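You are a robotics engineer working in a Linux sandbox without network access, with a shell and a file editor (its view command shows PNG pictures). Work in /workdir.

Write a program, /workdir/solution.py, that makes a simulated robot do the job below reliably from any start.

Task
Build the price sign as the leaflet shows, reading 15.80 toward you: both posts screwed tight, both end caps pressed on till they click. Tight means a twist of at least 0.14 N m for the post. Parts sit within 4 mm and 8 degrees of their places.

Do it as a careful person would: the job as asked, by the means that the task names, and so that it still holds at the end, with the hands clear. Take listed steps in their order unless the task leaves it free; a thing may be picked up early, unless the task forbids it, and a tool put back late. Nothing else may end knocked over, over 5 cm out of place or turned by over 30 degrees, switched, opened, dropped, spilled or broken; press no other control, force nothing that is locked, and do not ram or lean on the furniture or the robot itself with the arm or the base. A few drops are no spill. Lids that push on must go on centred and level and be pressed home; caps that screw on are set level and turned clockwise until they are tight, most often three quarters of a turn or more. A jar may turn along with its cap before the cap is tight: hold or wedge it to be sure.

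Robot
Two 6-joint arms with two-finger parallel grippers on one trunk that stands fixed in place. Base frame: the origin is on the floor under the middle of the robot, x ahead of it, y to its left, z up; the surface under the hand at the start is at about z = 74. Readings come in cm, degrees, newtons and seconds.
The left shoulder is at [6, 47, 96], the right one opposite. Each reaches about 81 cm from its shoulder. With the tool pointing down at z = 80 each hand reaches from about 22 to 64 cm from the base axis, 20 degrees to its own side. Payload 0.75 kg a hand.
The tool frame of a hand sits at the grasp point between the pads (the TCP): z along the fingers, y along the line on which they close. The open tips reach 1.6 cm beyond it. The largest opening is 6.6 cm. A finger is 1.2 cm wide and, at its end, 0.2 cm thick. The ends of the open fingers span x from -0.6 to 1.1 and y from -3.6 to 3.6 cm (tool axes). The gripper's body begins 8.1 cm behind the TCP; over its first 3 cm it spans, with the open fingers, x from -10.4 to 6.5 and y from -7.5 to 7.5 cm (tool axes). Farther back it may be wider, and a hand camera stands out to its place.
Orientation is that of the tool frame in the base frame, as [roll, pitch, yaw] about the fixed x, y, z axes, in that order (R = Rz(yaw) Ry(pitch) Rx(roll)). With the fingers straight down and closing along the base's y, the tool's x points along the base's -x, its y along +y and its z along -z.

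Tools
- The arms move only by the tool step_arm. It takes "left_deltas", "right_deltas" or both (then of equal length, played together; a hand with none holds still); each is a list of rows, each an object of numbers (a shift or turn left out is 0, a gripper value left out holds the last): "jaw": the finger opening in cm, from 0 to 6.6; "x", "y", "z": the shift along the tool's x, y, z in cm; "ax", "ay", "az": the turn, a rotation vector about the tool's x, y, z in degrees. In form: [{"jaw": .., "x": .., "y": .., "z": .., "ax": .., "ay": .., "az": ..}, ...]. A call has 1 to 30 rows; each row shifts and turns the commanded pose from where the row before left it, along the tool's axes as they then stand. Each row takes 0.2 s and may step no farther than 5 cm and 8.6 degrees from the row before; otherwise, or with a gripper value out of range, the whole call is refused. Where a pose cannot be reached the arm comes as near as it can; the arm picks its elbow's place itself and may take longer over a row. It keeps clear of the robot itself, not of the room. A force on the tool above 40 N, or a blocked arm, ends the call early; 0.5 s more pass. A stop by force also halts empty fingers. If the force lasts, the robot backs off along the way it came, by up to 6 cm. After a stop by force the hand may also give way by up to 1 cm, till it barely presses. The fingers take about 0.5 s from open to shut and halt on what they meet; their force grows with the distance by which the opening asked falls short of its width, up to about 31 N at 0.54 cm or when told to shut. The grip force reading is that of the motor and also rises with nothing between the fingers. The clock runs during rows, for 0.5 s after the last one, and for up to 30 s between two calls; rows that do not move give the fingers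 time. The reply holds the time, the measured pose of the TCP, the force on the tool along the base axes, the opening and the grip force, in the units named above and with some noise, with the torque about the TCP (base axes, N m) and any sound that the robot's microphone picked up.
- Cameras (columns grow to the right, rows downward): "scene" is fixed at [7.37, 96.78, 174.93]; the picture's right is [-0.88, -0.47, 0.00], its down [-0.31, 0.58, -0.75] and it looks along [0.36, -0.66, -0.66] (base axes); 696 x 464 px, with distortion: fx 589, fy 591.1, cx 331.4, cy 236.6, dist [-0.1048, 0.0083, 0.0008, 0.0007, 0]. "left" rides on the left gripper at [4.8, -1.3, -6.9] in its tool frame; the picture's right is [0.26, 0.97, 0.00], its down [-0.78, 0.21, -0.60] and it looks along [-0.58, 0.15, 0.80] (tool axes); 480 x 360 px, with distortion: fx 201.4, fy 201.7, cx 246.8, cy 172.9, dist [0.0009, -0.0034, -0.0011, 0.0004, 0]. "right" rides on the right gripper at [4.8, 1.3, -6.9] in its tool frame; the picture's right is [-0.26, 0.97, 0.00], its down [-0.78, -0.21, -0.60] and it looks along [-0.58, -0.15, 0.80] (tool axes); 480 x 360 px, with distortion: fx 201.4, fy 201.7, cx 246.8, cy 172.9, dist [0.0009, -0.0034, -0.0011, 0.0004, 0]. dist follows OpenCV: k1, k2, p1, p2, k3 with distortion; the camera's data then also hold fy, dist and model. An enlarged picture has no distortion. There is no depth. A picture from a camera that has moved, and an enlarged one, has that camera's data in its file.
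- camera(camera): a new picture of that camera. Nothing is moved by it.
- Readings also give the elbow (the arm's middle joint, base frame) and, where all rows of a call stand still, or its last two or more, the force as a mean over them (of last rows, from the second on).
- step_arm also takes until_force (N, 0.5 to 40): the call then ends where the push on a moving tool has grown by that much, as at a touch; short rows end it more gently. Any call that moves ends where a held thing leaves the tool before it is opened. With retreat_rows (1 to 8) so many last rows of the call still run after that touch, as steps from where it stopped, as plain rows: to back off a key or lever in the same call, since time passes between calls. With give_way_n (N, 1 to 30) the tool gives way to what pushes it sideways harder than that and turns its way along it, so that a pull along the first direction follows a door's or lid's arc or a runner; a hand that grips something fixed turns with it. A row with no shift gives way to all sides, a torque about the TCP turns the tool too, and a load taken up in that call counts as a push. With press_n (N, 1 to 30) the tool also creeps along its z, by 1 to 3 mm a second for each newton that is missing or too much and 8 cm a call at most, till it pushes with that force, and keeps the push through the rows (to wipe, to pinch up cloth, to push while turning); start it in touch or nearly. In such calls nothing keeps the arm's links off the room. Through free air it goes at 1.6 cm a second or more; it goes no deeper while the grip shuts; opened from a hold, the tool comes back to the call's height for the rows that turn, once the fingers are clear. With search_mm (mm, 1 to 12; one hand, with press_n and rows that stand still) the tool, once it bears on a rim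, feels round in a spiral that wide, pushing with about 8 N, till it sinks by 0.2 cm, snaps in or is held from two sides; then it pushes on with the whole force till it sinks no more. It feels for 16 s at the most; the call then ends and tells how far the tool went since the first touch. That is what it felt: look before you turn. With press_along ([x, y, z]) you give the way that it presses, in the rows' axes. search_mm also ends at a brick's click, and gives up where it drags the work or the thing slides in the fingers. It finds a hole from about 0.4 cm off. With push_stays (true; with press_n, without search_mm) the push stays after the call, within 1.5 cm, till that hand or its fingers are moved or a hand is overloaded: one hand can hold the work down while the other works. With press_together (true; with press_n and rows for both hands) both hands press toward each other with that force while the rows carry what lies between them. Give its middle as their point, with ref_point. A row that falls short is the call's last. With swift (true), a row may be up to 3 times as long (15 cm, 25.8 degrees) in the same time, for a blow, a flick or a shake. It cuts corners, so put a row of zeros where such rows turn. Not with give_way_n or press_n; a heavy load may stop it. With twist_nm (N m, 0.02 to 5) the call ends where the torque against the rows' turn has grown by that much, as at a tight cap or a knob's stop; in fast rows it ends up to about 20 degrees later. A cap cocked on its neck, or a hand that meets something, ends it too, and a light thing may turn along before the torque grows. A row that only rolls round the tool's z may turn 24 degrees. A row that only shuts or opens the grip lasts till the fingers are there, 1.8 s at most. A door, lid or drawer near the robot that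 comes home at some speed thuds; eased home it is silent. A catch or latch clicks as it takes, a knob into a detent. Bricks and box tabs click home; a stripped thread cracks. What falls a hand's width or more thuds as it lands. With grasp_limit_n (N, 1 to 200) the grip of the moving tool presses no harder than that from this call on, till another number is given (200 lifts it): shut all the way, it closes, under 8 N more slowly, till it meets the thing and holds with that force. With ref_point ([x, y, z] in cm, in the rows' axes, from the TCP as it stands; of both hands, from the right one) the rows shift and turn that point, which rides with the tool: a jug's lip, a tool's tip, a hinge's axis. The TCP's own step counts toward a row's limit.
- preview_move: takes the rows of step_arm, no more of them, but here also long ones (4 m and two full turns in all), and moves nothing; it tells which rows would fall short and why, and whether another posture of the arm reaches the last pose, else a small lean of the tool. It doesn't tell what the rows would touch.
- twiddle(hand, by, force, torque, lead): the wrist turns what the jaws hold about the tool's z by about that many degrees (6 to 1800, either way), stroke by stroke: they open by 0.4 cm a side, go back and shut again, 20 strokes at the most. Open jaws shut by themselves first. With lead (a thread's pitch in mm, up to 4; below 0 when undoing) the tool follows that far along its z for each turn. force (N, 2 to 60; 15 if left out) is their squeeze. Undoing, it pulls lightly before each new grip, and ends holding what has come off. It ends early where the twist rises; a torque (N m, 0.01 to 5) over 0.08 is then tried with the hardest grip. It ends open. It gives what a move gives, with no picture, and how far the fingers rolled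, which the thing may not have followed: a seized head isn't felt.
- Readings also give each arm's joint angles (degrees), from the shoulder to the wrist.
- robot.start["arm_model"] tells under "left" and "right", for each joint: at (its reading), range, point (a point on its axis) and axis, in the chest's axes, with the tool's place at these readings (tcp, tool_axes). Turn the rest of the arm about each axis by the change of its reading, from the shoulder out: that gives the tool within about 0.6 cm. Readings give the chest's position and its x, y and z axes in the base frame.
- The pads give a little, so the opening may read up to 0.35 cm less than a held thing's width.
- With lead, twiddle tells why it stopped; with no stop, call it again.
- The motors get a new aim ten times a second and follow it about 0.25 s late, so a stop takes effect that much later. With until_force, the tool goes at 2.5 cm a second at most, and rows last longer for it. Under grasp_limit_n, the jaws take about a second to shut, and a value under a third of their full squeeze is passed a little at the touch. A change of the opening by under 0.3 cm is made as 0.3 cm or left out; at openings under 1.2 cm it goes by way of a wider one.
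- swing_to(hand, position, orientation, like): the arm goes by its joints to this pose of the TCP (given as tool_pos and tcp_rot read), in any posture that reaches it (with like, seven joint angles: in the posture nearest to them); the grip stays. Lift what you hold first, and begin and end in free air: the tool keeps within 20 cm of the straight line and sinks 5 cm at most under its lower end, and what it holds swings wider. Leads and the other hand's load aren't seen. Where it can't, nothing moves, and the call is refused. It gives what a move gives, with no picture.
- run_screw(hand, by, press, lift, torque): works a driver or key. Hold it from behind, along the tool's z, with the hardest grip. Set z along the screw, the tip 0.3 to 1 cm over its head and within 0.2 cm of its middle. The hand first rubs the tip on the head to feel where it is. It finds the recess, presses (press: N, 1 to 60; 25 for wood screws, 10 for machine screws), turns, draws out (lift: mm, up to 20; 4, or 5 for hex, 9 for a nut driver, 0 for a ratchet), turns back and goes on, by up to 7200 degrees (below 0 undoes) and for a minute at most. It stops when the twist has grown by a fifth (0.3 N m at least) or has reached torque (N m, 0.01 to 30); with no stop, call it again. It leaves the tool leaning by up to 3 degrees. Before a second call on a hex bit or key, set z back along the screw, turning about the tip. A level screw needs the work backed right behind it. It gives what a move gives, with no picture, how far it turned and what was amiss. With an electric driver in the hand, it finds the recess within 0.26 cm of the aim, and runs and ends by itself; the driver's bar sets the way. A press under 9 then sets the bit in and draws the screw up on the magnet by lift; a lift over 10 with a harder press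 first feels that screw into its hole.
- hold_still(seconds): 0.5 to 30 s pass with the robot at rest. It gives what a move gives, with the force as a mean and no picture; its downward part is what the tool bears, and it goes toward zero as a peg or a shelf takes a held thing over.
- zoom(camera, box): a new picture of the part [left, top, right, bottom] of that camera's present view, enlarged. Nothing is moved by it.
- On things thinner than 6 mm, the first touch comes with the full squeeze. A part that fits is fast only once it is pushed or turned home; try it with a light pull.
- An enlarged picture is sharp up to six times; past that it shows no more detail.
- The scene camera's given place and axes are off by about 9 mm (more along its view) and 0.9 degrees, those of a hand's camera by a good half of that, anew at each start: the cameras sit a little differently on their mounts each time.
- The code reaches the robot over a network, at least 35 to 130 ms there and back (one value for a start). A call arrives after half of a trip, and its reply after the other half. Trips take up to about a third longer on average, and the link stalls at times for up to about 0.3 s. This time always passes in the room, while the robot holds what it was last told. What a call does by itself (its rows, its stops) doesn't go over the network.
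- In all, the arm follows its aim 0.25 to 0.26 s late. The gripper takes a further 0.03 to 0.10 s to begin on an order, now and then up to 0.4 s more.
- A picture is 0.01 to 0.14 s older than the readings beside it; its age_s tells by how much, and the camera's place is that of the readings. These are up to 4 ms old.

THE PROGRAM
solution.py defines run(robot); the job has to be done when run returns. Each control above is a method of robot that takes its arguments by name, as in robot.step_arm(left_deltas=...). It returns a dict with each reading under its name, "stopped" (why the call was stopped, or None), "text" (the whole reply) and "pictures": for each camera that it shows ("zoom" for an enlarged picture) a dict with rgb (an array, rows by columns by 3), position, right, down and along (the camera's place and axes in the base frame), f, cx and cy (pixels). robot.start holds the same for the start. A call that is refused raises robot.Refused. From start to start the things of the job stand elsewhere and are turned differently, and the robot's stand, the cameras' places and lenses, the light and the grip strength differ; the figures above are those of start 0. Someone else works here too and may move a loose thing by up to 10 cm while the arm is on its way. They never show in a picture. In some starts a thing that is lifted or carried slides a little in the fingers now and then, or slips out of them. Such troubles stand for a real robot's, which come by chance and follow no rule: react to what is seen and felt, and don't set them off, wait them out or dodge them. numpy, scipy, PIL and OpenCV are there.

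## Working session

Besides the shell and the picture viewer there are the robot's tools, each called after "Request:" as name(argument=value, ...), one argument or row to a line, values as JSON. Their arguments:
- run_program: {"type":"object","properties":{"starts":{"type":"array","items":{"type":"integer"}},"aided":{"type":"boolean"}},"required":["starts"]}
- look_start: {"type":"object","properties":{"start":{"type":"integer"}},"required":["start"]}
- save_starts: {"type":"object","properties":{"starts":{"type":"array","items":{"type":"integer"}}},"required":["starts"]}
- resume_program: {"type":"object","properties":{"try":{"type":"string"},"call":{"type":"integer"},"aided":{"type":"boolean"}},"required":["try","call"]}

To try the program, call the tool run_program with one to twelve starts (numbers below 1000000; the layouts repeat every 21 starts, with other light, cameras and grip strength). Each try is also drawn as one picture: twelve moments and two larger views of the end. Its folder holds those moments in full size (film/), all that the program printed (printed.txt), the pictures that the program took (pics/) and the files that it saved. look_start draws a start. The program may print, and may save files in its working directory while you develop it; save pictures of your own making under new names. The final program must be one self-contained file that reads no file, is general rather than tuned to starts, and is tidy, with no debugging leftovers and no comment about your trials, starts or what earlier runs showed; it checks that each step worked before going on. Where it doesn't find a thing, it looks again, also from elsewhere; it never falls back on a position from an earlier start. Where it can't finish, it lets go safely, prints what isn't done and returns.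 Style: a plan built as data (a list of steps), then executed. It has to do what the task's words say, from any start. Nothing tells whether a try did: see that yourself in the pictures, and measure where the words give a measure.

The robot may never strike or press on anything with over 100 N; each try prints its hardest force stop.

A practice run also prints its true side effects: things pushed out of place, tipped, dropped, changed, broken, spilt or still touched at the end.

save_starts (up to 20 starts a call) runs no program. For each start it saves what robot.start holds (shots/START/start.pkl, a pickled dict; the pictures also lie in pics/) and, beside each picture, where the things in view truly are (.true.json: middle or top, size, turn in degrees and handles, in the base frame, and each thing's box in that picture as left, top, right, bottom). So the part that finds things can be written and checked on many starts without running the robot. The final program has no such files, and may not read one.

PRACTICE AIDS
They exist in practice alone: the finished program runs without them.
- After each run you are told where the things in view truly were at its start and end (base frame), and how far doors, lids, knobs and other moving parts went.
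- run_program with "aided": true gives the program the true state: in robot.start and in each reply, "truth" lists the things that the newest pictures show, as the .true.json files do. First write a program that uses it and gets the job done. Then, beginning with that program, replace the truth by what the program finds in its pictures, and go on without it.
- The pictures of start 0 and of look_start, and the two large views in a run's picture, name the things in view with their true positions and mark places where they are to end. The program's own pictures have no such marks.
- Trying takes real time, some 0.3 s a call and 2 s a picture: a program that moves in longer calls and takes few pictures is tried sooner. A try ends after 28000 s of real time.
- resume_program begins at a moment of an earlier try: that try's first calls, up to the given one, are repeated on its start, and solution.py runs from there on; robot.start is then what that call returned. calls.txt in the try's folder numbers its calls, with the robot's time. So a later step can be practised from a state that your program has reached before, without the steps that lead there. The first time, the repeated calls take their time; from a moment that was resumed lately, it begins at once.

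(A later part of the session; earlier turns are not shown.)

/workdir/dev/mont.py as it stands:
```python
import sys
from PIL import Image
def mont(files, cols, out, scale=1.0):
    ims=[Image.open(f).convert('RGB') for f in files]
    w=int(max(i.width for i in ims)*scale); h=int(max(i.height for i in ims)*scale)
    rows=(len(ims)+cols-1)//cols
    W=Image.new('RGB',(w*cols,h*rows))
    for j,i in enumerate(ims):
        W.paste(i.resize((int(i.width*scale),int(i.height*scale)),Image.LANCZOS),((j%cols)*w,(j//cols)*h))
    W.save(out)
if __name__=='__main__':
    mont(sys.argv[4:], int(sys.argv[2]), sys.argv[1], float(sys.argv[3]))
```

```bash
cd /workdir; grep -v "^  v[0-9]" runs/049_start304/log.txt | awk '/^## 5 /{exit} {print}' | cut -c1-170 | head -90
```

```text
## 0 find the large things call 0 cpu 1 wall 0
   examine leaflet scene [41.43 -6.89 86.7 ] -41.0 1.0 [0.05 0.1  0.08 0.05 0.08 0.03 0.07]
   examine frame scene [ 53.46 -25.97  79.11] -88.0 1.0 [0.88 0.78 0.9  0.73 0.44 0.41 0.43 0.68 0.89 0.91]
   examine rail scene [ 61.44 -27.42  75.16] 99.0 1.0 [1.   0.59 0.5  0.99 0.42 0.59 0.3  0.52 1.   1.  ]
   examine card stand scene [ 69.31 -28.85  73.76] -89.0 1.0 [0.07 0.05 0.13 0.06 0.39 0.14 0.14 0.14 0.14 0.69]
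   examine base scene [63.2   2.67 74.54] -89.0 1.0 [0.75 0.79 0.8  0.49 0.75 0.56 0.11 0.56 0.79 0.78]
== saved s1 at call 17
   cmp frame(53,-27 h-88 up1.0) d3.3 y-88; rail(61,-27 h100 up1.0) d3.2 y100; card(67,-27 h-89 up1.0) d3.6 y-90 MISSING ['rack', 'leaflet', 'left post', 'right post', 'le
## 1 calibrate the left arm call 18 cpu 7 wall 43
== saved s2 at call 18
## 2 calibrate the right arm call 18 cpu 7 wall 43
== saved s3 at call 22
## 3 find all parts call 22 cpu 8 wall 48
   examine rack scene [56.6  33.99 75.12] -90.0 1.0 [0.94 0.95]
!! TROUBLE find all parts : the left arm was stopped: left hand would fall short: row 11, 12, 14, 15, 16, 17, 18, 19, 20, 21, 22, 23 (row 11: the arm would meet the robot
!! TROUBLE find all parts : the left arm was stopped: left hand would fall short: row 20, 21, 23, 24, 25 (row 20: the arm would meet the robot's body; short by 0.6 cm and
!! TROUBLE find all parts : the left arm was stopped: left hand would fall short: row 9, 10 (row 9: the arm would meet the robot's body; short by 0.4 cm and 1.0 degrees; 
!! TROUBLE find all parts : not found: left post, right post, left cap, right cap
   examine left post scene [ 40.98 -11.05  75.38] -164.0 0.0 [0.98 0.82 0.98 0.97 0.8  0.58 0.57 0.69 0.98 0.98]
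   examine right post scene [35.07 16.13 75.37] 155.0 -0.0 [0.82 0.58 0.95 0.74 0.72 0.56 0.62 0.4  0.95 0.94]
   examine left cap scene [50.51 -6.46 75.09] 60.0 1.0 [1.   0.96 0.96 0.9  0.62 0.5  0.34 0.96 0.96 1.  ]
   examine right cap scene [47.24  7.37 75.08] 0.0 1.0 [1.   0.95 1.   1.   0.46 0.62 0.54 0.56 1.   1.  ]
   examine left post right [ 39.84 -11.78  75.36] -129.0 0.0 [0.96 0.85 0.71 0.71 0.96 0.55 0.84 0.57 0.96 0.96]
   examine right post left [33.95 15.78 75.29] -48.0 0.0 [0.97 0.63 0.97 0.76 0.97 0.66 0.97 0.97]
   examine left cap right [48.89 -6.89 75.1 ] 66.0 1.0 [0.96 0.96]
   examine right cap left [45.58  7.21 75.13] -3.0 1.0 [0.98 0.98]
   examine rail right [ 59.45 -27.2   75.4 ] 100.0 1.0 [0.91 0.47 0.44 0.92 0.33 0.57 0.3  0.37 0.91 0.92]
   examine frame right [ 51.8  -26.67  79.62] -88.0 1.0 [0.9  0.82 0.4  0.34 0.71 0.91 0.39 0.38 0.89 0.92]
   examine left post right [ 39.18 -11.17  75.28] 42.0 -0.0 [0.93 0.73 0.93 0.73 0.93 0.85 0.93 0.56 0.93 0.93]
   examine left cap right [48.58 -6.51 75.09] 77.0 1.0 [0.99 0.77 0.83 0.64 0.43 0.39 0.38 0.24 0.75 0.99]
   examine right cap left [45.41  7.65 75.13] -1.0 1.0 [0.92 0.92]
   examine right post left [33.42 16.36 75.31] -170.0 -0.0 [0.94 0.48 0.29 0.46 0.95]
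== saved s4 at call 151
   cmp base(61,4 h-90 up1.0) d1.8 y-90; frame(52,-26 h-88 up1.0) d1.9 y-88; rail(59,-27 h100 up1.0) d2.0 y100; card(65,-27 h-89 up1.0) d2.3 y-90; left post(33,16 h114 up-
## 4 read the tiles call 152 cpu 26 wall 233
   read [4 3 1 5 6 0 7 2] [0.88 0.92 0.92 0.91 0.91 0.92 0.91 0.97]
== saved s5 at call 157
```

```bash
cd /workdir; sed -n 1,40p runs/049_start304/log.txt | grep "^  v[0-9]" | cut -c1-150 | head -12;  rm -f /tmp/m.png; d=runs/049_start304; python3 dev/mont.py /tmp/m.png 2 1 $d/pics/000_scene.png $d/v/001.jpg $d/v/002.jpg $d/v/003.jpg; cat $d/pics/000_scene.json | head -c 300
```

```text
  v001 [7] scene f551 0.1s  (0)
  v002 [16] scene f551 0.5s frame:0.73 card:0.38 flash:0.53 (4)
  v003 [23] scene f551 0.2s base:0.44 frame:0.75 card:0.62 flash:0.37 (5)
  v004 [27] scene f551 0.1s base:0.65 frame:0.74 card:0.42 flash:0.51 (5)
  v005 [32] scene f551 0.2s card:0.69 (7)
  v006 [43] scene f551 0.2s card:0.62 flash:0.60 (7)
  v007 [46] scene f551 0.2s base:0.62 card:0.41 flash:0.51 (5)
  v008 [58] scene f551 0.2s base:0.56 card:0.67 flash:0.44 (9)
  v009 [69] scene f551 0.2s base:0.56 (7)
  v010 [72] scene f551 0.1s base:0.61 card:0.41 flash:0.48 (5)
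  v011 [75] scene f551 0.2s base:0.57 (6)
  v012 [78] scene f551 0.3s base:0.61 card:0.40 flash:0.49 (5)
{"position": [-57.61, 70.95, 156.74], "right": [-0.4801, -0.8772, 0.0], "down": [-0.4228, 0.2314, -0.8762], "along": [0.7686, -0.4206, -0.482], "f": 589.0, "cx": 331.4, "cy": 236.6, "fy": 591.1, "dist": [-0.1048, 0.0083, 0.0008, 0.0007, 0], "model": "radial", "age_s": 0.085}
```

View /tmp/m.png

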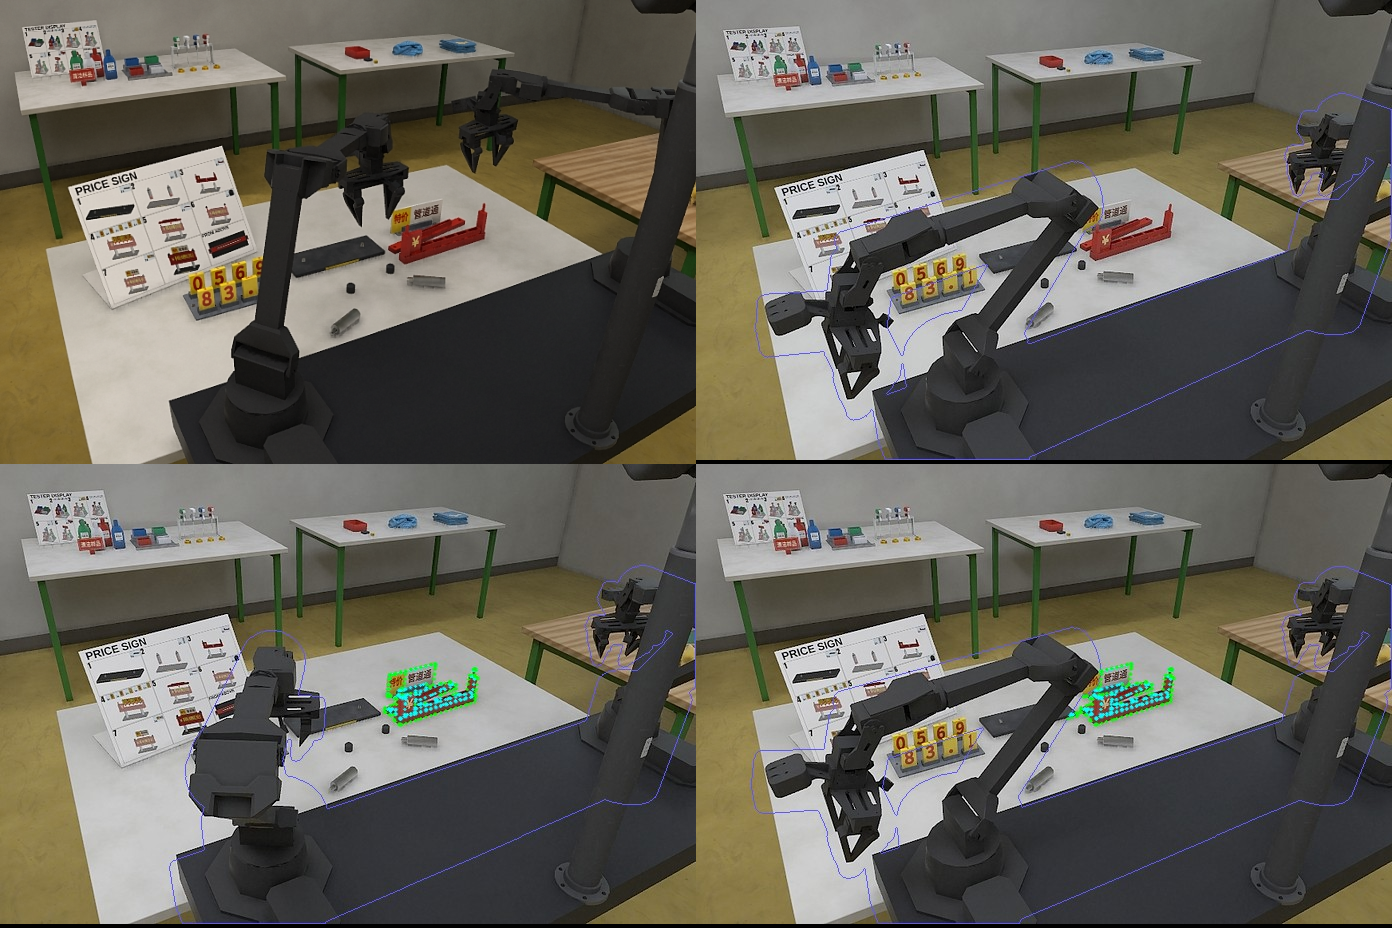

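```bash
cd /workdir; ls; wc -l src/*.py; cp -r src src_bak7
```

```text
dev
pics
runs
shots
solution.py
src
src_bak1
src_bak2
src_bak3
src_bak4
src_bak5
src_bak6
start0
   104 src/a_geometry.py
   173 src/b_shapes.py
   114 src/c_kinematics.py
   129 src/d_belief.py
   238 src/e_vision.py
   194 src/f_arm.py
   251 src/g_cell.py
   236 src/h_grasps.py
   310 src/i_find.py
   344 src/j_skills.py
   256 src/k_job.py
  2349 total
```

```bash
cd /workdir; cat src/g_cell.py
```

```text
from f_arm import *
from scipy.sparse.csgraph import shortest_path
# ---------------------------------------------------------------- the workplace: looking and finding a way

ON_TABLE = np.array([1, 1, 0, 0, 0, 1])
FOLDED = np.array([(waist, -45.0, 140, 0, 70, 0) for waist in range(-90, 46, 15)])
SWAY = np.array([1, 1, 0.8, 0.4, 0.4, 0.25])  # how far each joint carries the hand, against the first
SIGHT = unit((0, -0.42, 1))  # a direction in which a hand's camera sees past the fingers


def agreement(marks):
    """The mean of the bodies' marks, in which large bodies count more."""
    sizes = [body.shape.span for body in marks]
    return np.dot(list(marks.values()), sizes) / (sum(sizes) + 1e-9)


def out_of_sight(chain, eye):
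    """The folded posture in which an arm hides least of the table from an eye, and the one that best shows the rest."""
    upper, fore, wrist, tool = (T[:, :3, 3] for T in chain.frames(FOLDED))
    P = np.concatenate([np.linspace(a, b, 6) for a, b in ((upper, fore), (fore, wrist), (wrist, tool))])
    table = np.stack(np.meshgrid(np.arange(27, 72, 3), np.arange(-33, 46, 3), TABLE), -1).reshape(-1, 3)
    shade = np.exp(-(np.linalg.norm(np.cross((P - eye)[:, :, None], unit(table - eye)), axis=3).min(0) / 9) ** 2)
    swing = np.abs(FOLDED[:, 0] + 30) / 5000
    best = np.argmin(shade.mean(1) + swing + (FOLDED[:, 0] > 0))
    return FOLDED[[best, np.argmin(shade @ shade[best] + 10 * (FOLDED[:, 0] != FOLDED[best, 0]))]]


def shortest_way(stops, free):
    """The indices of the postures on the shortest way from the first to the second along which all is free."""
    spans = np.linalg.norm((stops[:, None] - stops) * SWAY, axis=2)
    lengths, checked = spans + 5, set()
    while (before := shortest_path(lengths, indices=0, return_predecessors=True)[1])[1] >= 0:
        way = [1]
        while way[0]:
            way.insert(0, before[way[0]])
        legs = set(zip(way, way[1:])) - checked
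        if not legs:
            return way
        checked |= legs
        for a, b in legs:
            if not free(np.linspace(stops[a], stops[b], int(spans[a, b] / 1.2) + 3)):
                lengths[a, b] = lengths[b, a] = 0
    return None


class TableMap:
    """A plan of the table in squares of half a cm, with each square's distance from the table's edge."""

    def __init__(self):
        self.points = np.stack(np.meshgrid(np.arange(10, 110, 0.5), np.arange(-80, 80, 0.5), TABLE, indexing='ij'), -1)[:, :, 0]
        self.from_edge = np.zeros(self.points.shape[:2], np.float32)

    def squares(self, P):
        return ((P[..., :2] - self.points[0, 0, :2]) * 2).round().astype(np.int32).clip(0, np.subtract(self.from_edge.shape, 1))

    def at(self, values, P):
        return values[tuple(np.moveaxis(self.squares(P), -1, 0))]

    def note(self, view):
        """Adds what a view shows of the bare table to its outline."""
        uv, z = view.project(self.points)
        c = view.sample(uv)
        bare = np.uint8(view.open_at(uv) & (z > 1) & (c.min(2) > 0.6) & (c.min(2) > 0.8 * c.max(2)))
        labels = cv2.connectedComponents(cv2.morphologyEx(bare, cv2.MORPH_OPEN, np.ones((7, 7))))[1]
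        in_front = (np.abs(self.points[..., :2] - (50, 0)) < (20, 40)).all(2)
        table = np.uint8(np.isin(labels, labels[in_front & (labels > 0)]) | (self.from_edge > 0))
        if table.any():
            cv2.fillConvexPoly(table, cv2.convexHull(cv2.findNonZero(table)), 1)
            self.from_edge = cv2.distanceTransform(np.pad(table, 1), cv2.DIST_L2, 5)[1:-1, 1:-1] / 2

    def from_outlines(self, clouds):
        """The distance of each square from the nearest of these clouds of points, seen from above."""
        free = np.ones(self.from_edge.shape, np.uint8)
        for cloud in clouds:
            cv2.fillConvexPoly(free, cv2.convexHull(self.squares(cloud)[:, ::-1].copy()), 0)
        return cv2.distanceTransform(free, cv2.DIST_L2, 5) / 2


class Cell:
    """The robot and the things on the table."""

    def __init__(self, robot):
        self.robot, self.belief, self.table = robot, Belief(), TableMap()
        self.things, self.missing = [], []
        self.lenses = robot.start['pictures']
        self.scene = self.belief.add(Node('scene', camera_pose(self.lenses['scene'])), slack((0.7, 0.7, 1.2), 0.9))
        self.arms = self.left, self.right = [Arm(robot, self.belief, side) for side in ('left', 'right')]
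        self.rests = {arm: out_of_sight(arm.chain, self.scene.at) for arm in self.arms}
        self.trunk, self.platform = Node('trunk', shape=TRUNK), Node('platform', shape=PLATFORM)
        self.random = np.random.default_rng(0)

    def other(self, arm):
        return self.right if arm is self.left else self.left

    def holder(self, part):
        return next((arm for arm in self.arms if arm.held is part), None)

    def bodies_of(self, *nodes):
        return [body for body in self.things if any(body.rides_on(node) for node in nodes)]

    def picture(self, camera, point=None, radius=0.0, fingers_hide=True):
        """A view from a camera: all of it, or enlarged to so many cm round a point."""
        lens = self.lenses[camera.name]
        size = np.array(lens['rgb'].shape[1::-1], float)
        middle, half = size / 2, size / 2
        if point is not None:
            p = apply(inv(camera.world), point)
            ray = p[:2] / max(p[2], 1)
            middle = lens['f'] * ray * (1 + lens['dist'][0] * (ray @ ray)) + (lens['cx'], lens['cy'])
            half = half * np.clip(radius * lens['f'] / max(p[2], 1) / half[1], 1 / 6, 1)
            middle = middle.clip(half, size - half)
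        box = np.r_[middle - half, middle + half].tolist()
        shot = self.robot.zoom(camera=camera.name, box=box)['pictures']['zoom']
        view = View(shot['rgb'] / table_colour(shot['rgb']), shot['f'], (shot['cx'], shot['cy']), camera)
        view.paint(view.blind, PLATFORM, self.platform.world, 0.8)
        for arm in self.arms:
            own = camera is arm.camera
            for body in (arm.fingers if fingers_hide else ()) if own else arm.bodies:
                if view.shows(body):
                    view.paint(view.blind, body.shape, body.world, 0.1 if own else 0.8)
        return view

    def outlines(self, but):
        return [apply(body.world, body.shape.skin) for body in self.things if not body.rides_on(but)]

    def match(self, view):
        """Fits the things in a view; returns how well each agrees. Those that don't are left out of the fit."""
        bodies, before = [body for body in self.things if view.shows(body)], self.belief.save()
        marks = fit(self.belief, view, bodies, bodies)
        if any(mark < 0.4 for mark in marks.values()):
            self.belief.restore(before)
            trusted = [body for body, mark in marks.items() if mark >= 0.4]
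            if 2 * len(trusted) >= len(marks):
                marks.update(fit(self.belief, view, trusted, bodies))
        return marks

    def take_in(self, view):
        """Matches a view, and once more with fresh doubts about the camera and the things if it agrees badly."""
        before, marks = self.belief.save(), self.match(view)
        if len(marks) > 2 and agreement(marks) < 0.6:
            kept = self.belief.save()
            self.belief.restore(before)
            self.belief.loosen(view.camera, slack(0.5, 0.5) if view.camera is self.scene else slack(0.05, 0.2))
            for arm in self.arms:
                self.belief.loosen(arm.linkage, np.repeat((0.8, 0), 6) * (view.camera is arm.camera))
            for body in self.things:
                if body.parent is None:
                    self.belief.loosen(body, slack(0.3, 0.7) * ON_TABLE, pose(body.middle))
            second = self.match(view)
            log('   DOUBT', agreement(marks), agreement(second))
            if agreement(second) > max(agreement(marks) + 0.15, 0.65):
                return second
            self.belief.restore(kept)
        return marks

    def look(self, camera, point=None, radius=0.0):
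        return self.take_in(self.picture(camera, point, radius))

    def clearance(self, arm, q, jaw, load=None, skip=(), tips=1.0, hand=ROOMY_HAND):
        """For each posture, the least gap of the arm (and of load, points in the tool's frame) to anything.

        The gaps of the fingers' ends, which have to come close, count tips times.
        """
        q = np.atleast_2d(q)
        upper, fore, tool = arm.frames(q)
        if load is not None:
            hand = np.vstack([hand, np.c_[load, np.tile((0.2, 0), (len(load), 1))]])
        limb = np.linspace(6, 30, 7)[:, None] * Z
        P = np.concatenate([points @ T[:, :3, :3].transpose(0, 2, 1) + T[:, None, :3, 3]
                            for T, points in ((tool, hand_spheres(jaw, hand)[..., :3]), (fore, limb))], 1)
        radii = np.r_[hand[:, 3], np.full(len(limb), 4.0)] + arm.margin
        weights = np.r_[np.where(hand[:, 2] > -2, tips, 1.0), np.ones(len(limb))]
        floor = TABLE + max((max(body.shape.high[2], 7.0) for body in self.missing), default=0.0)
        gaps = ((P[..., 2] - radii - floor) * weights).min(1)
        low, high = (P - radii[:, None]).min(1) - 3, (P + radii[:, None]).max(1) + 3
        for body in self.things + self.other(arm).bodies + [arm.limbs[2], self.trunk, self.platform]:
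            if body.rides_on(arm.tool) or any(body.rides_on(node) for node in skip):
                continue
            W, shape = body.world, body.shape
            corners = apply(W, shape.box)
            near = np.flatnonzero((low < corners.max(0)).all(1) & (high > corners.min(0)).all(1))
            local = apply(inv(W), P[near])
            i, j = np.nonzero((np.abs(local - shape.middle) - (shape.high - shape.middle)).max(2) < radii + 3)
            if len(i):
                np.minimum.at(gaps, near[i], (shape.distance(local[i, j]) - radii[j]) * weights[j])
        return np.minimum(gaps, 3.0)

    def load_of(self, arm):
        if arm.held is None:
            return None
        return apply(inv(arm.tool.world) @ arm.held.world, arm.held.shape.skin)

    def route(self, arm, goal, jaw):
        """Joint waypoints to a posture that keep clear of everything."""
        load = self.load_of(arm)
        ends = np.array([arm.q, goal])
        least = np.minimum(self.clearance(arm, ends, jaw, load) - 0.25, 1.5)
        mixed = [arm.q + (goal - arm.q) * share for share in (0, 0.5, 1)]
        stops = [q + (0, -up, bend, 0, 0, 0) for q in mixed for up, bend in ((6, 0), (14, 0), (25, 10), (45, 30))]
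        stops += [mixed[k % 3] + (0, -25, 15, 0, 0, 0) + self.random.normal(size=6) * (20, 15, 20, 30, 25, 50) for k in range(40)]
        stops = np.clip(stops, LEAST, MOST)
        straight = arm.solve(np.array([moved for T in arm.frames(ends)[2] for h in (3, 7)
                                       for moved in (pose(h * Z) @ T, T @ pose(-h * Z))]))
        stops = np.vstack([ends, straight[joint_room(straight) > -3], stops[self.clearance(arm, stops, jaw, load) > 2]])
        for steepness in (0.15, 0.03):
            def free(qs):
                away = np.linalg.norm((qs[:, None] - ends) * SWAY, axis=2)
                return (self.clearance(arm, qs, jaw, load) > np.minimum((least + steepness * away).min(1), 1.5)).all()

            if way := shortest_way(stops, free):
                return stops[way[1:]]
        raise Trouble(f'the {arm.side} arm finds no free way')

    def go(self, arm, goal, jaw=None):
        """Takes an arm to a posture; jaw is the opening to take on the way."""
        waypoints = self.route(arm, goal, arm.jaw if jaw is None else max(arm.jaw, jaw))
        arm.follow(waypoints, 3.5 if arm.held is None else 2.5, jaw)

    def park(self, arm, choice=0):
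        if np.abs(arm.q - self.rests[arm][choice]).max() > 5:
            self.go(arm, self.rests[arm][choice])

    def vantages(self, arm, point, distance):
        """Postures from which an arm's camera has a free view of a point, the tool's lean and the line of sight."""
        out = point - arm.chain.shoulder
        lean, side, roll = np.array(list(itertools.product(range(-10, 70, 10), (-20, 0, 20), range(0, 360, 30))), float).T
        R = turn(Z, np.degrees(np.arctan2(out[1], out[0]))) @ turn(Y, -lean) @ turn(X, side) @ turn(Z, roll) @ DOWN
        eye = R @ arm.camera.T
        sight = distance * eye[:, :3, :3] @ SIGHT
        q = arm.solve(pose(point - eye[:, :3, 3] - sight) @ R)
        good = joint_room(q) > 4
        for body in self.things:
            back = inv(body.world)
            good &= ~(np.abs(body.shape.first_hit(apply(back, point), -sight @ back[:3, :3].T) * distance - 13) < 10)
        good[good] = self.clearance(arm, q[good], OPEN, skip=self.other(arm).bodies) > 2
        return q[good], np.hypot(lean, side)[good], unit(sight[good])

    def visit(self, point, distance, drawback=lambda sights: 0):
        """Brings a free hand's camera to look at a point, along a line with little drawback; returns the camera."""
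        options = []
        for arm in self.arms:
            if arm.held is None:
                q, lean, sights = self.vantages(arm, point, distance)
                costs = drawback(sights) + 0.5 * lean + 0.15 * np.abs(q - arm.q).max(1) + self.random.uniform(0, 8, len(q))
                options += zip(costs, itertools.repeat(arm), q)
        if not options:
            return None
        _, arm, q = min(options, key=lambda option: option[0])
        self.park(self.other(arm))
        self.go(arm, q, OPEN)
        return arm.camera
```

```bash
cd /workdir; cat src/i_find.py
```

```text
from h_grasps import *
from scipy.optimize import linear_sum_assignment
# ---------------------------------------------------------------- finding the things

def overhead(view, level, scale):
    """An empty view straight down from a view's place, with scale pixels to the cm on a level over the table.

    Also returns where each of its pixels lies in the given view.
    """
    eye = view.camera.at
    camera = Node('overhead', pose(eye, [[0, 1, 0], [1, 0, 0], [0, 0, -1]]))
    above = View(np.zeros((100 * scale, 160 * scale, 1), np.float32), scale * (eye[2] - level), (eye[1::-1] - (-80, 10)) * scale, camera)
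    pixels = np.stack(np.meshgrid(np.arange(above.w), np.arange(above.h)), -1)
    uv, z = view.project(above.on_level(pixels, level))
    return above, np.where(z[..., None] > 1, uv, -9).astype(np.float32), above.on_level(pixels, TABLE)


def stencil(above, pieces, T, origin, size, band):
    """For each colour of the pieces at the pose T: 1 where it should show, and less than 0 in a band round them."""
    labels = np.zeros((size, size), np.uint8)
    for k, (shape, offset) in enumerate(pieces):
        labels[above.paint(np.zeros_like(labels), shape, T @ offset, origin=origin) > 0] = k + 1
    around = (cv2.dilate(labels, np.ones((2 * band + 1,) * 2)) > 0) & (labels == 0)
    colours = np.array([''] + [shape.colour for shape, _ in pieces])
    return {c: ((colours == c)[labels] - 0.5 * around).astype(np.float32) for c in set(colours[1:]) - {'white'}}


def sightings(view, hidden, on_table, pieces, rests, yaws):
    """Poses on the table in which pieces (shape, offset) cover their colours in a view, the best first."""
    cloud = np.vstack([apply(offset, shape.box) for shape, offset in pieces])
    middle, span = (cloud.min(0) + cloud.max(0)) / 2, np.linalg.norm(np.ptp(cloud, axis=0))
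    level, scale = TABLE + apply(rests[0], middle)[2], int(np.clip(50 / span, 1, 5) + 0.5)
    above, uv, ground = overhead(view, level, scale)
    free = view.open_at(uv) & (cv2.remap(hidden, uv, None, cv2.INTER_NEAREST) == 0) & on_table(ground)
    maps = {shape.colour: (2 * cv2.remap(view.colour_map(shape.colour), uv, None, cv2.INTER_LINEAR) - 1) * free for shape, _ in pieces}
    blobs = cv2.GaussianBlur(sum(m.clip(0) for c, m in maps.items() if c != 'white'), (0, 0), span * scale / 6)
    half, reach, band = int((0.6 * span + 2) * scale), int((span / 3 + 1) * scale), max(2, int(0.7 * scale))
    maps = {c: np.pad(m, half + reach) for c, m in maps.items()}
    free, found = np.pad(free.astype(np.float32), half + reach), []
    for _ in range(10):
        _, strength, _, anchor = cv2.minMaxLoc(blobs)
        if strength < 0.04:
            break
        cv2.circle(blobs, anchor, int(1.3 * reach), 0, -1)
        window = tuple(slice(a, a + 2 * (half + reach) + 1) for a in anchor[::-1])
        for rest, yaw in itertools.product(rests, yaws):
            T = turn(Z, yaw) @ rest
            T = pose((above.on_level(anchor, level) - apply(T, middle)) * (1, 1, 0) + TABLE * Z) @ T
            shown = stencil(above, pieces, T, np.subtract(anchor, half), 2 * half + 1, band)
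            _, score, _, at = cv2.minMaxLoc(sum(cv2.matchTemplate(maps[c][window], s, cv2.TM_CCORR) for c, s in shown.items()))
            weights = sum(np.abs(s) for s in shown.values())
            seen = (weights * free[window][at[1]:at[1] + 2 * half + 1, at[0]:at[0] + 2 * half + 1]).sum()
            if score > 0.3 * seen + 0.1 * weights.sum():
                found.append((score, pose(np.r_[np.subtract(at[::-1], reach) / scale, 0]) @ T))
    return [T for _, T in sorted(found, key=lambda sighting: -sighting[0])]


def try_pose(view, pieces, others, T, spread):
    """Fits pieces (shape, offset) near the pose T with all else held still; returns their mean mark and the pose."""
    belief, root = Belief(), Node('trial', T)
    belief.loosen(belief.add(root, slack()), spread, pose(apply(T, pieces[0][0].middle)))
    bodies = [Node('piece', offset, shape, root) for shape, offset in pieces]
    still = View(view.raw, view.f, view.centre, Node('camera', view.camera.world), view.blind)
    return agreement(fit(belief, still, bodies, bodies + others)), root.T


def distinct(poses, shape, spins, count):
    """The first few of the poses that differ from one another by more than a symmetry."""
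    kept, boxes = [], np.array([apply(spin, shape.box) for spin in spins])
    for T in poses:
        gaps = [np.abs(apply(T, boxes) - apply(other, shape.box)).max((1, 2)).min() for other in kept]
        if len(kept) < count and min(gaps, default=np.inf) > 0.8 + 0.05 * shape.span:
            kept.append(T)
    return kept


SIGNS = '0135689.'
FONT = """
...####... .......... ...###.... ..######.. ...#####.. ....###... ...####... ..........
..######.. ....##.... ..######.. ..######.. ...#####.. ..######.. ..######.. ..........
..##..##.. ....##.... ..#...##.. ..##...... ..##...#.. ..##..##.. ..##..##.. ..........
.###..##.. .....#.... ......##.. ..##...... ..##...... ..##..##.. .##...##.. ..........
.###..###. .....#.... ......##.. ..#####... ..#####... ..##..##.. .###...#.. ..........
.##...###. .....#.... ...####... ..######.. .#######.. ..######.. ..##..###. ..........
.##...###. .....#.... ...#####.. ......##.. .########. ..######.. ..#######. ..........
.###..###. .....#.... .....###.. ......###. .###..###. ..##.###.. ...#####.. ..........
.###..###. .....#.... ......###. ......###. ..##...##. .##...###. ......##.. ..........
..##..##.. .....#.... ......###. ......##.. ..##...##. .###..###. ......##.. ..........
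..######.. ....###... .###..##.. .###.###.. ..###.##.. .###..###. ..##.###.. ....###...
...####... ...####... ..######.. ..#####... ...#####.. ..######.. ..#####... ...####...
....##.... ....###... ...####... ...###.... ....##.... ...####... ...###.... ....###...
"""
GLYPHS = {sign: cv2.resize(np.float32([[c == '#' for c in row] for row in FONT.split()[k::len(SIGNS)]]), (60, 78))
          for k, sign in enumerate(SIGNS)}


def legibility(view, T, sign):
    """How well the front of a tile at T shows a sign, up to 1."""
    x, z = np.meshgrid(np.arange(-1.8, 1.8, 0.05), np.arange(6.0, 1.5, -0.05))
    c = view.sample(view.project(apply(T, np.stack([x, np.full_like(x, -0.5), z], -1)))[0])
    return cv2.matchTemplate(1 - c[..., 1] / (c[..., 0] + 0.02), GLYPHS[sign], cv2.TM_CCOEFF_NORMED).max()


def rearrange(parts, order):
    """Gives each of several like parts the place of another."""
    for part, (T, slot) in zip(parts, [(parts[k].T, parts[k].slot) for k in order]):
        part.T, part.slot = T, slot


LOOKOUTS = [(60, 25), (66, 38), (68, 8), (40, 25), (40, 48), (33, 0), (60, -25), (66, -35), (40, -25), (40, -48)]


class Surveyor(Cell):
    """Knows which things there are, and finds those that are missing."""

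    def __init__(self, robot):
        super().__init__(robot)
        self.everything = []
        self.rack, self.base, self.leaflet = (self.enlist(Node(name, shape=shape)) for name, shape in
                                              (('rack', RACK), ('base', BASE), ('leaflet', LEAFLET)))
        self.frame, self.rail = (self.enlist(Part(name, KINDS[name])) for name in ('frame', 'rail'))
        self.stand = self.enlist(Node('card stand', shape=STAND))
        self.card = self.enlist(Part('card', KINDS['card']), self.stand, pose(STAND_TOP * Z), slack((0.1, 0.05, 0), (1.5, 0, 0.3)))
        self.enlist(Node('flash', shape=FLASH), self.card)
        self.tiles = {sign: self.enlist(Part(f'tile "{sign}"', KINDS['tile']), self.rack, pose((*slot, RACK_TOP)),
                                        slack((0.03, 0.03, 0), (0.5, 0, 0.3))) for sign, slot in zip(SIGNS, RACK_SLOTS)}
        self.posts, self.caps = ([self.enlist(Part(f'{side} {name}', KINDS[name])) for side in ('left', 'right')]
                                 for name in ('post', 'cap'))
        for stud, post in zip(STUDS, self.posts):
            self.enlist(Node('stud', shape=STUD), self.base, pose(stud))
            self.enlist(Node('spigot', shape=SPIGOT), post)

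    def enlist(self, node, parent=None, T=np.eye(4), spread=None):
        """Adds a thing that is yet to be found, or one that rides on another, fixed there unless it has a spread."""
        node.T, node.parent = T, parent
        self.everything.append(node)
        if parent is None:
            self.missing.append(node)
        if parent is None or spread is not None:
            self.belief.add(node, slack() if spread is None else spread)
        return node

    def set_missing(self, node, missing):
        self.missing = [body for body in self.everything if (missing if body is node else body in self.missing)]
        self.things = [body for body in self.everything if not any(body.rides_on(other) for other in self.missing)]

    def lose(self, node):
        """Gives a thing up as missing; it keeps the pose in which it was last believed to be."""
        if self.holder(node):
            self.holder(node).held = None
        self.belief.pin(node, node.world, None, slack())
        self.set_missing(node, True)

    def pieces(self, node):
        return [(body.shape, inv(node.world) @ body.world) for body in self.everything if body.rides_on(node)]

    def guesses(self, node, view):
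        """Where a view suggests that a thing lies on the table."""
        shape, loose = node.shape, isinstance(node, Part)
        hidden = np.zeros_like(view.blind)
        for body in self.things:
            if view.shows(body) and not (shape is TILE and body.shape in (RACK, BASE)):
                view.paint(hidden, EASEL if body is self.leaflet else body.shape, body.world, 0.3)
        pieces = [piece for piece in self.pieces(node) if piece[0] not in (STUD, SPIGOT)]
        yaws = np.arange(*((0, 360) if loose else (-168, -10)), 6 if shape.span > 15 else 15)
        margin = 0.5 if shape.span > 12 else 2
        return sightings(view, hidden, lambda P: self.table.at(self.table.from_edge, P) > margin, pieces,
                         node.kind.rests if loose else [np.eye(4)], yaws)

    def overlaps(self, shape, T):
        """Whether a shape at T would reach well into a known thing."""
        return any(min(shape.distance(apply(inv(T) @ body.world, body.shape.skin)).min(),
                       body.shape.distance(apply(inv(body.world) @ T, shape.skin)).min()) < -0.65 for body in self.things)

    def examine(self, node, camera, poses, spread, parent=None):
        """Looks closely at a place where a missing thing may have one of the poses; returns whether it is there."""
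        shape, pieces, place = node.shape, self.pieces(node), Node('place', pose(apply(poses[0], node.shape.middle)))
        close = self.picture(camera, place.at, 0.55 * shape.span + 3)
        others = [body for body in self.things if close.shows(body)]
        free = np.hypot(spread, self.belief.doubt(place, camera) * (1 - ON_TABLE))

        def merit(trial):
            return trial[0] - 0.12 * (trial[2][2, 2] < 0.9) - (parent is None and self.overlaps(shape, trial[1]))

        trials = [(*try_pose(close, pieces, others, T, free), T) for T in poses]
        trials += [(*try_pose(close, pieces, others, T, free), guess) for _, T, guess in sorted(trials, key=merit)[-2:]]
        mark, T, guess = max(trials, key=merit)
        log('   examine', node.name, camera.name, apply(T, shape.middle), heading(T).round(), T[2, 2].round(1), np.array([t[0] for t in trials]))
        if mark < (0.5 if node is self.leaflet else 0.6) or parent is None and self.overlaps(shape, T):
            return False
        self.belief.pin(node, T, None, slack(3, 8), place.T)
        self.set_missing(node, False)
        node.mark = mark
        fit(self.belief, close, self.bodies_of(node), others + self.bodies_of(node), search=False)
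        self.belief.constrain(node, parent, guess, pose(node.middle), (5 * spread if parent else np.where(spread > 0, np.inf, 0)) + 1e-3)
        self.belief.attach(node, parent)
        return True

    def locate(self, node, view, hints=()):
        """Looks for a missing thing in its seats, at the hinted poses and wherever a view seems to show it."""
        shape, loose = node.shape, isinstance(node, Part)
        for parent, T in node.seats.items() if loose else ():
            if parent in self.things and self.examine(node, view.camera, [parent.world @ T], slack(0.15, 2), parent):
                return
        spread = slack(2.5, 7) if node is self.leaflet else slack(0.3 + shape.span / 50, 5)
        guesses = np.array(distinct([*hints, *self.guesses(node, view)], shape, node.kind.spins if loose else [np.eye(4)], 40))
        for _ in range(5):
            if not len(guesses):
                return
            near = np.linalg.norm((guesses - guesses[0]) @ np.r_[shape.middle, 1], axis=1) < shape.span / 2
            if self.examine(node, view.camera, guesses[near][:8], spread * ON_TABLE):
                return
            guesses = guesses[~near]

    def search(self, camera):
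        """Fits the known things in a camera's view, and looks in it for the missing ones, the large ones first."""
        view = self.picture(camera)
        self.take_in(view)
        self.table.note(view)
        for node in list(self.missing):
            earlier = [other.shape for other in self.missing[:self.missing.index(node)]]
            if node.shape not in earlier and (node.shape.span > 12 or all(shape.span < 12 for shape in earlier)):
                self.locate(node, view)

    def overlook(self):
        """Moves the arms out of the scene camera's way and searches its view, twice if they still hide much."""
        for choice in range(1 + any(np.ptp(rests[:, 0]) for rests in self.rests.values())):
            for arm in self.arms:
                self.park(arm, choice)
            self.search(self.scene)

    def inspect(self, part):
        """Makes sure of a lying part from close by and from the side, where its two ends can be told apart.

        After a poor view the better of the two findings is kept, and the part is looked at from elsewhere.
        """
        length = part.world[:3, :3] @ part.shape.length * (1, 1, 0)
        for again in range(3):
            camera = self.visit(part.middle, 18 + part.shape.span / 3, lambda sights: (
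                np.abs(angle(sights, -Z) - 35) + 60 * np.abs(sights @ length) + self.random.uniform(0, 15, len(sights))))
            if camera is None:
                return
            view = self.picture(camera)
            self.take_in(view)
            self.table.note(view)
            before, earlier = self.belief.save(), part.mark
            self.lose(part)
            self.locate(part, view, [part.T, about(part.middle, turn(Z, 180)) @ part.T])
            mark = 0.0 if part in self.missing else part.mark
            if mark > 0.8 or not mark and (again or earlier < 0.85):
                return
            if mark < earlier:
                self.belief.restore(before)
                self.set_missing(part, False)

    def survey(self):
        """Looks for the missing things from the scene camera, and then with the hands from all over the table."""
        points = [(*node.middle[:2], TABLE + 3) for node in self.missing if node.at.any()] + [(*xy, TABLE + 3) for xy in LOOKOUTS]
        for point in [None, *points, None]:
            before = list(self.missing)
            if not before:
                return
            if point is None:
                self.overlook()
            elif camera := self.visit(np.array(point), 32):
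                self.search(camera)
            for node in before:
                if node not in self.missing and isinstance(node, Part) and node.parent is None:
                    self.inspect(node)
        if self.leaflet in self.missing:
            self.everything.remove(self.leaflet)
            self.set_missing(self.leaflet, False)
        if self.missing:
            raise Trouble('not found: ' + ', '.join(node.name for node in self.missing))

    def sight_table(self):
        """Finds the large things with the scene camera, so that the arms have landmarks."""
        for arm in self.arms:
            arm.anchor()
        self.overlook()
        if self.rack in self.missing and self.base in self.missing:
            raise Trouble('neither the base nor the rack is seen')

    def take_stock(self):
        """Makes sure of each loose part, finds the rest, and tells the left ones from the right ones."""
        for part in sorted(self.things, key=lambda body: body.at[1]):
            if isinstance(part, Part) and part.parent is None:
                self.inspect(part)
        self.survey()
        for pair in (self.posts, self.caps):
            rearrange(pair, np.argsort([-part.at[1] for part in pair]))

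    def read_tiles(self):
        """Reads the tiles in the rack, from close by if the scene camera doesn't show them well."""
        tiles, point, front = list(self.tiles.values()), self.rack.middle + 2 * Z, self.rack.world[:3, 1]
        for arm in self.arms:
            self.park(arm)
        for distance in (None, 26, 22):
            camera = distance and self.visit(point, distance, lambda sights: 2 * angle(sights, front - Z)) or self.scene
            view = self.picture(camera, point, 13)
            self.take_in(view)
            scores = np.array([[legibility(view, tile.world, sign) for tile in tiles] for sign in SIGNS])
            signs, order = linear_sum_assignment(-scores)
            log('   read', order, scores[signs, order])
            if scores[signs, order].min() > 0.65:
                rearrange(tiles, order)
                for part in [*tiles, self.card]:
                    part.seats[part.parent] = part.T
                return
        raise Trouble('the tiles cannot be read')
```

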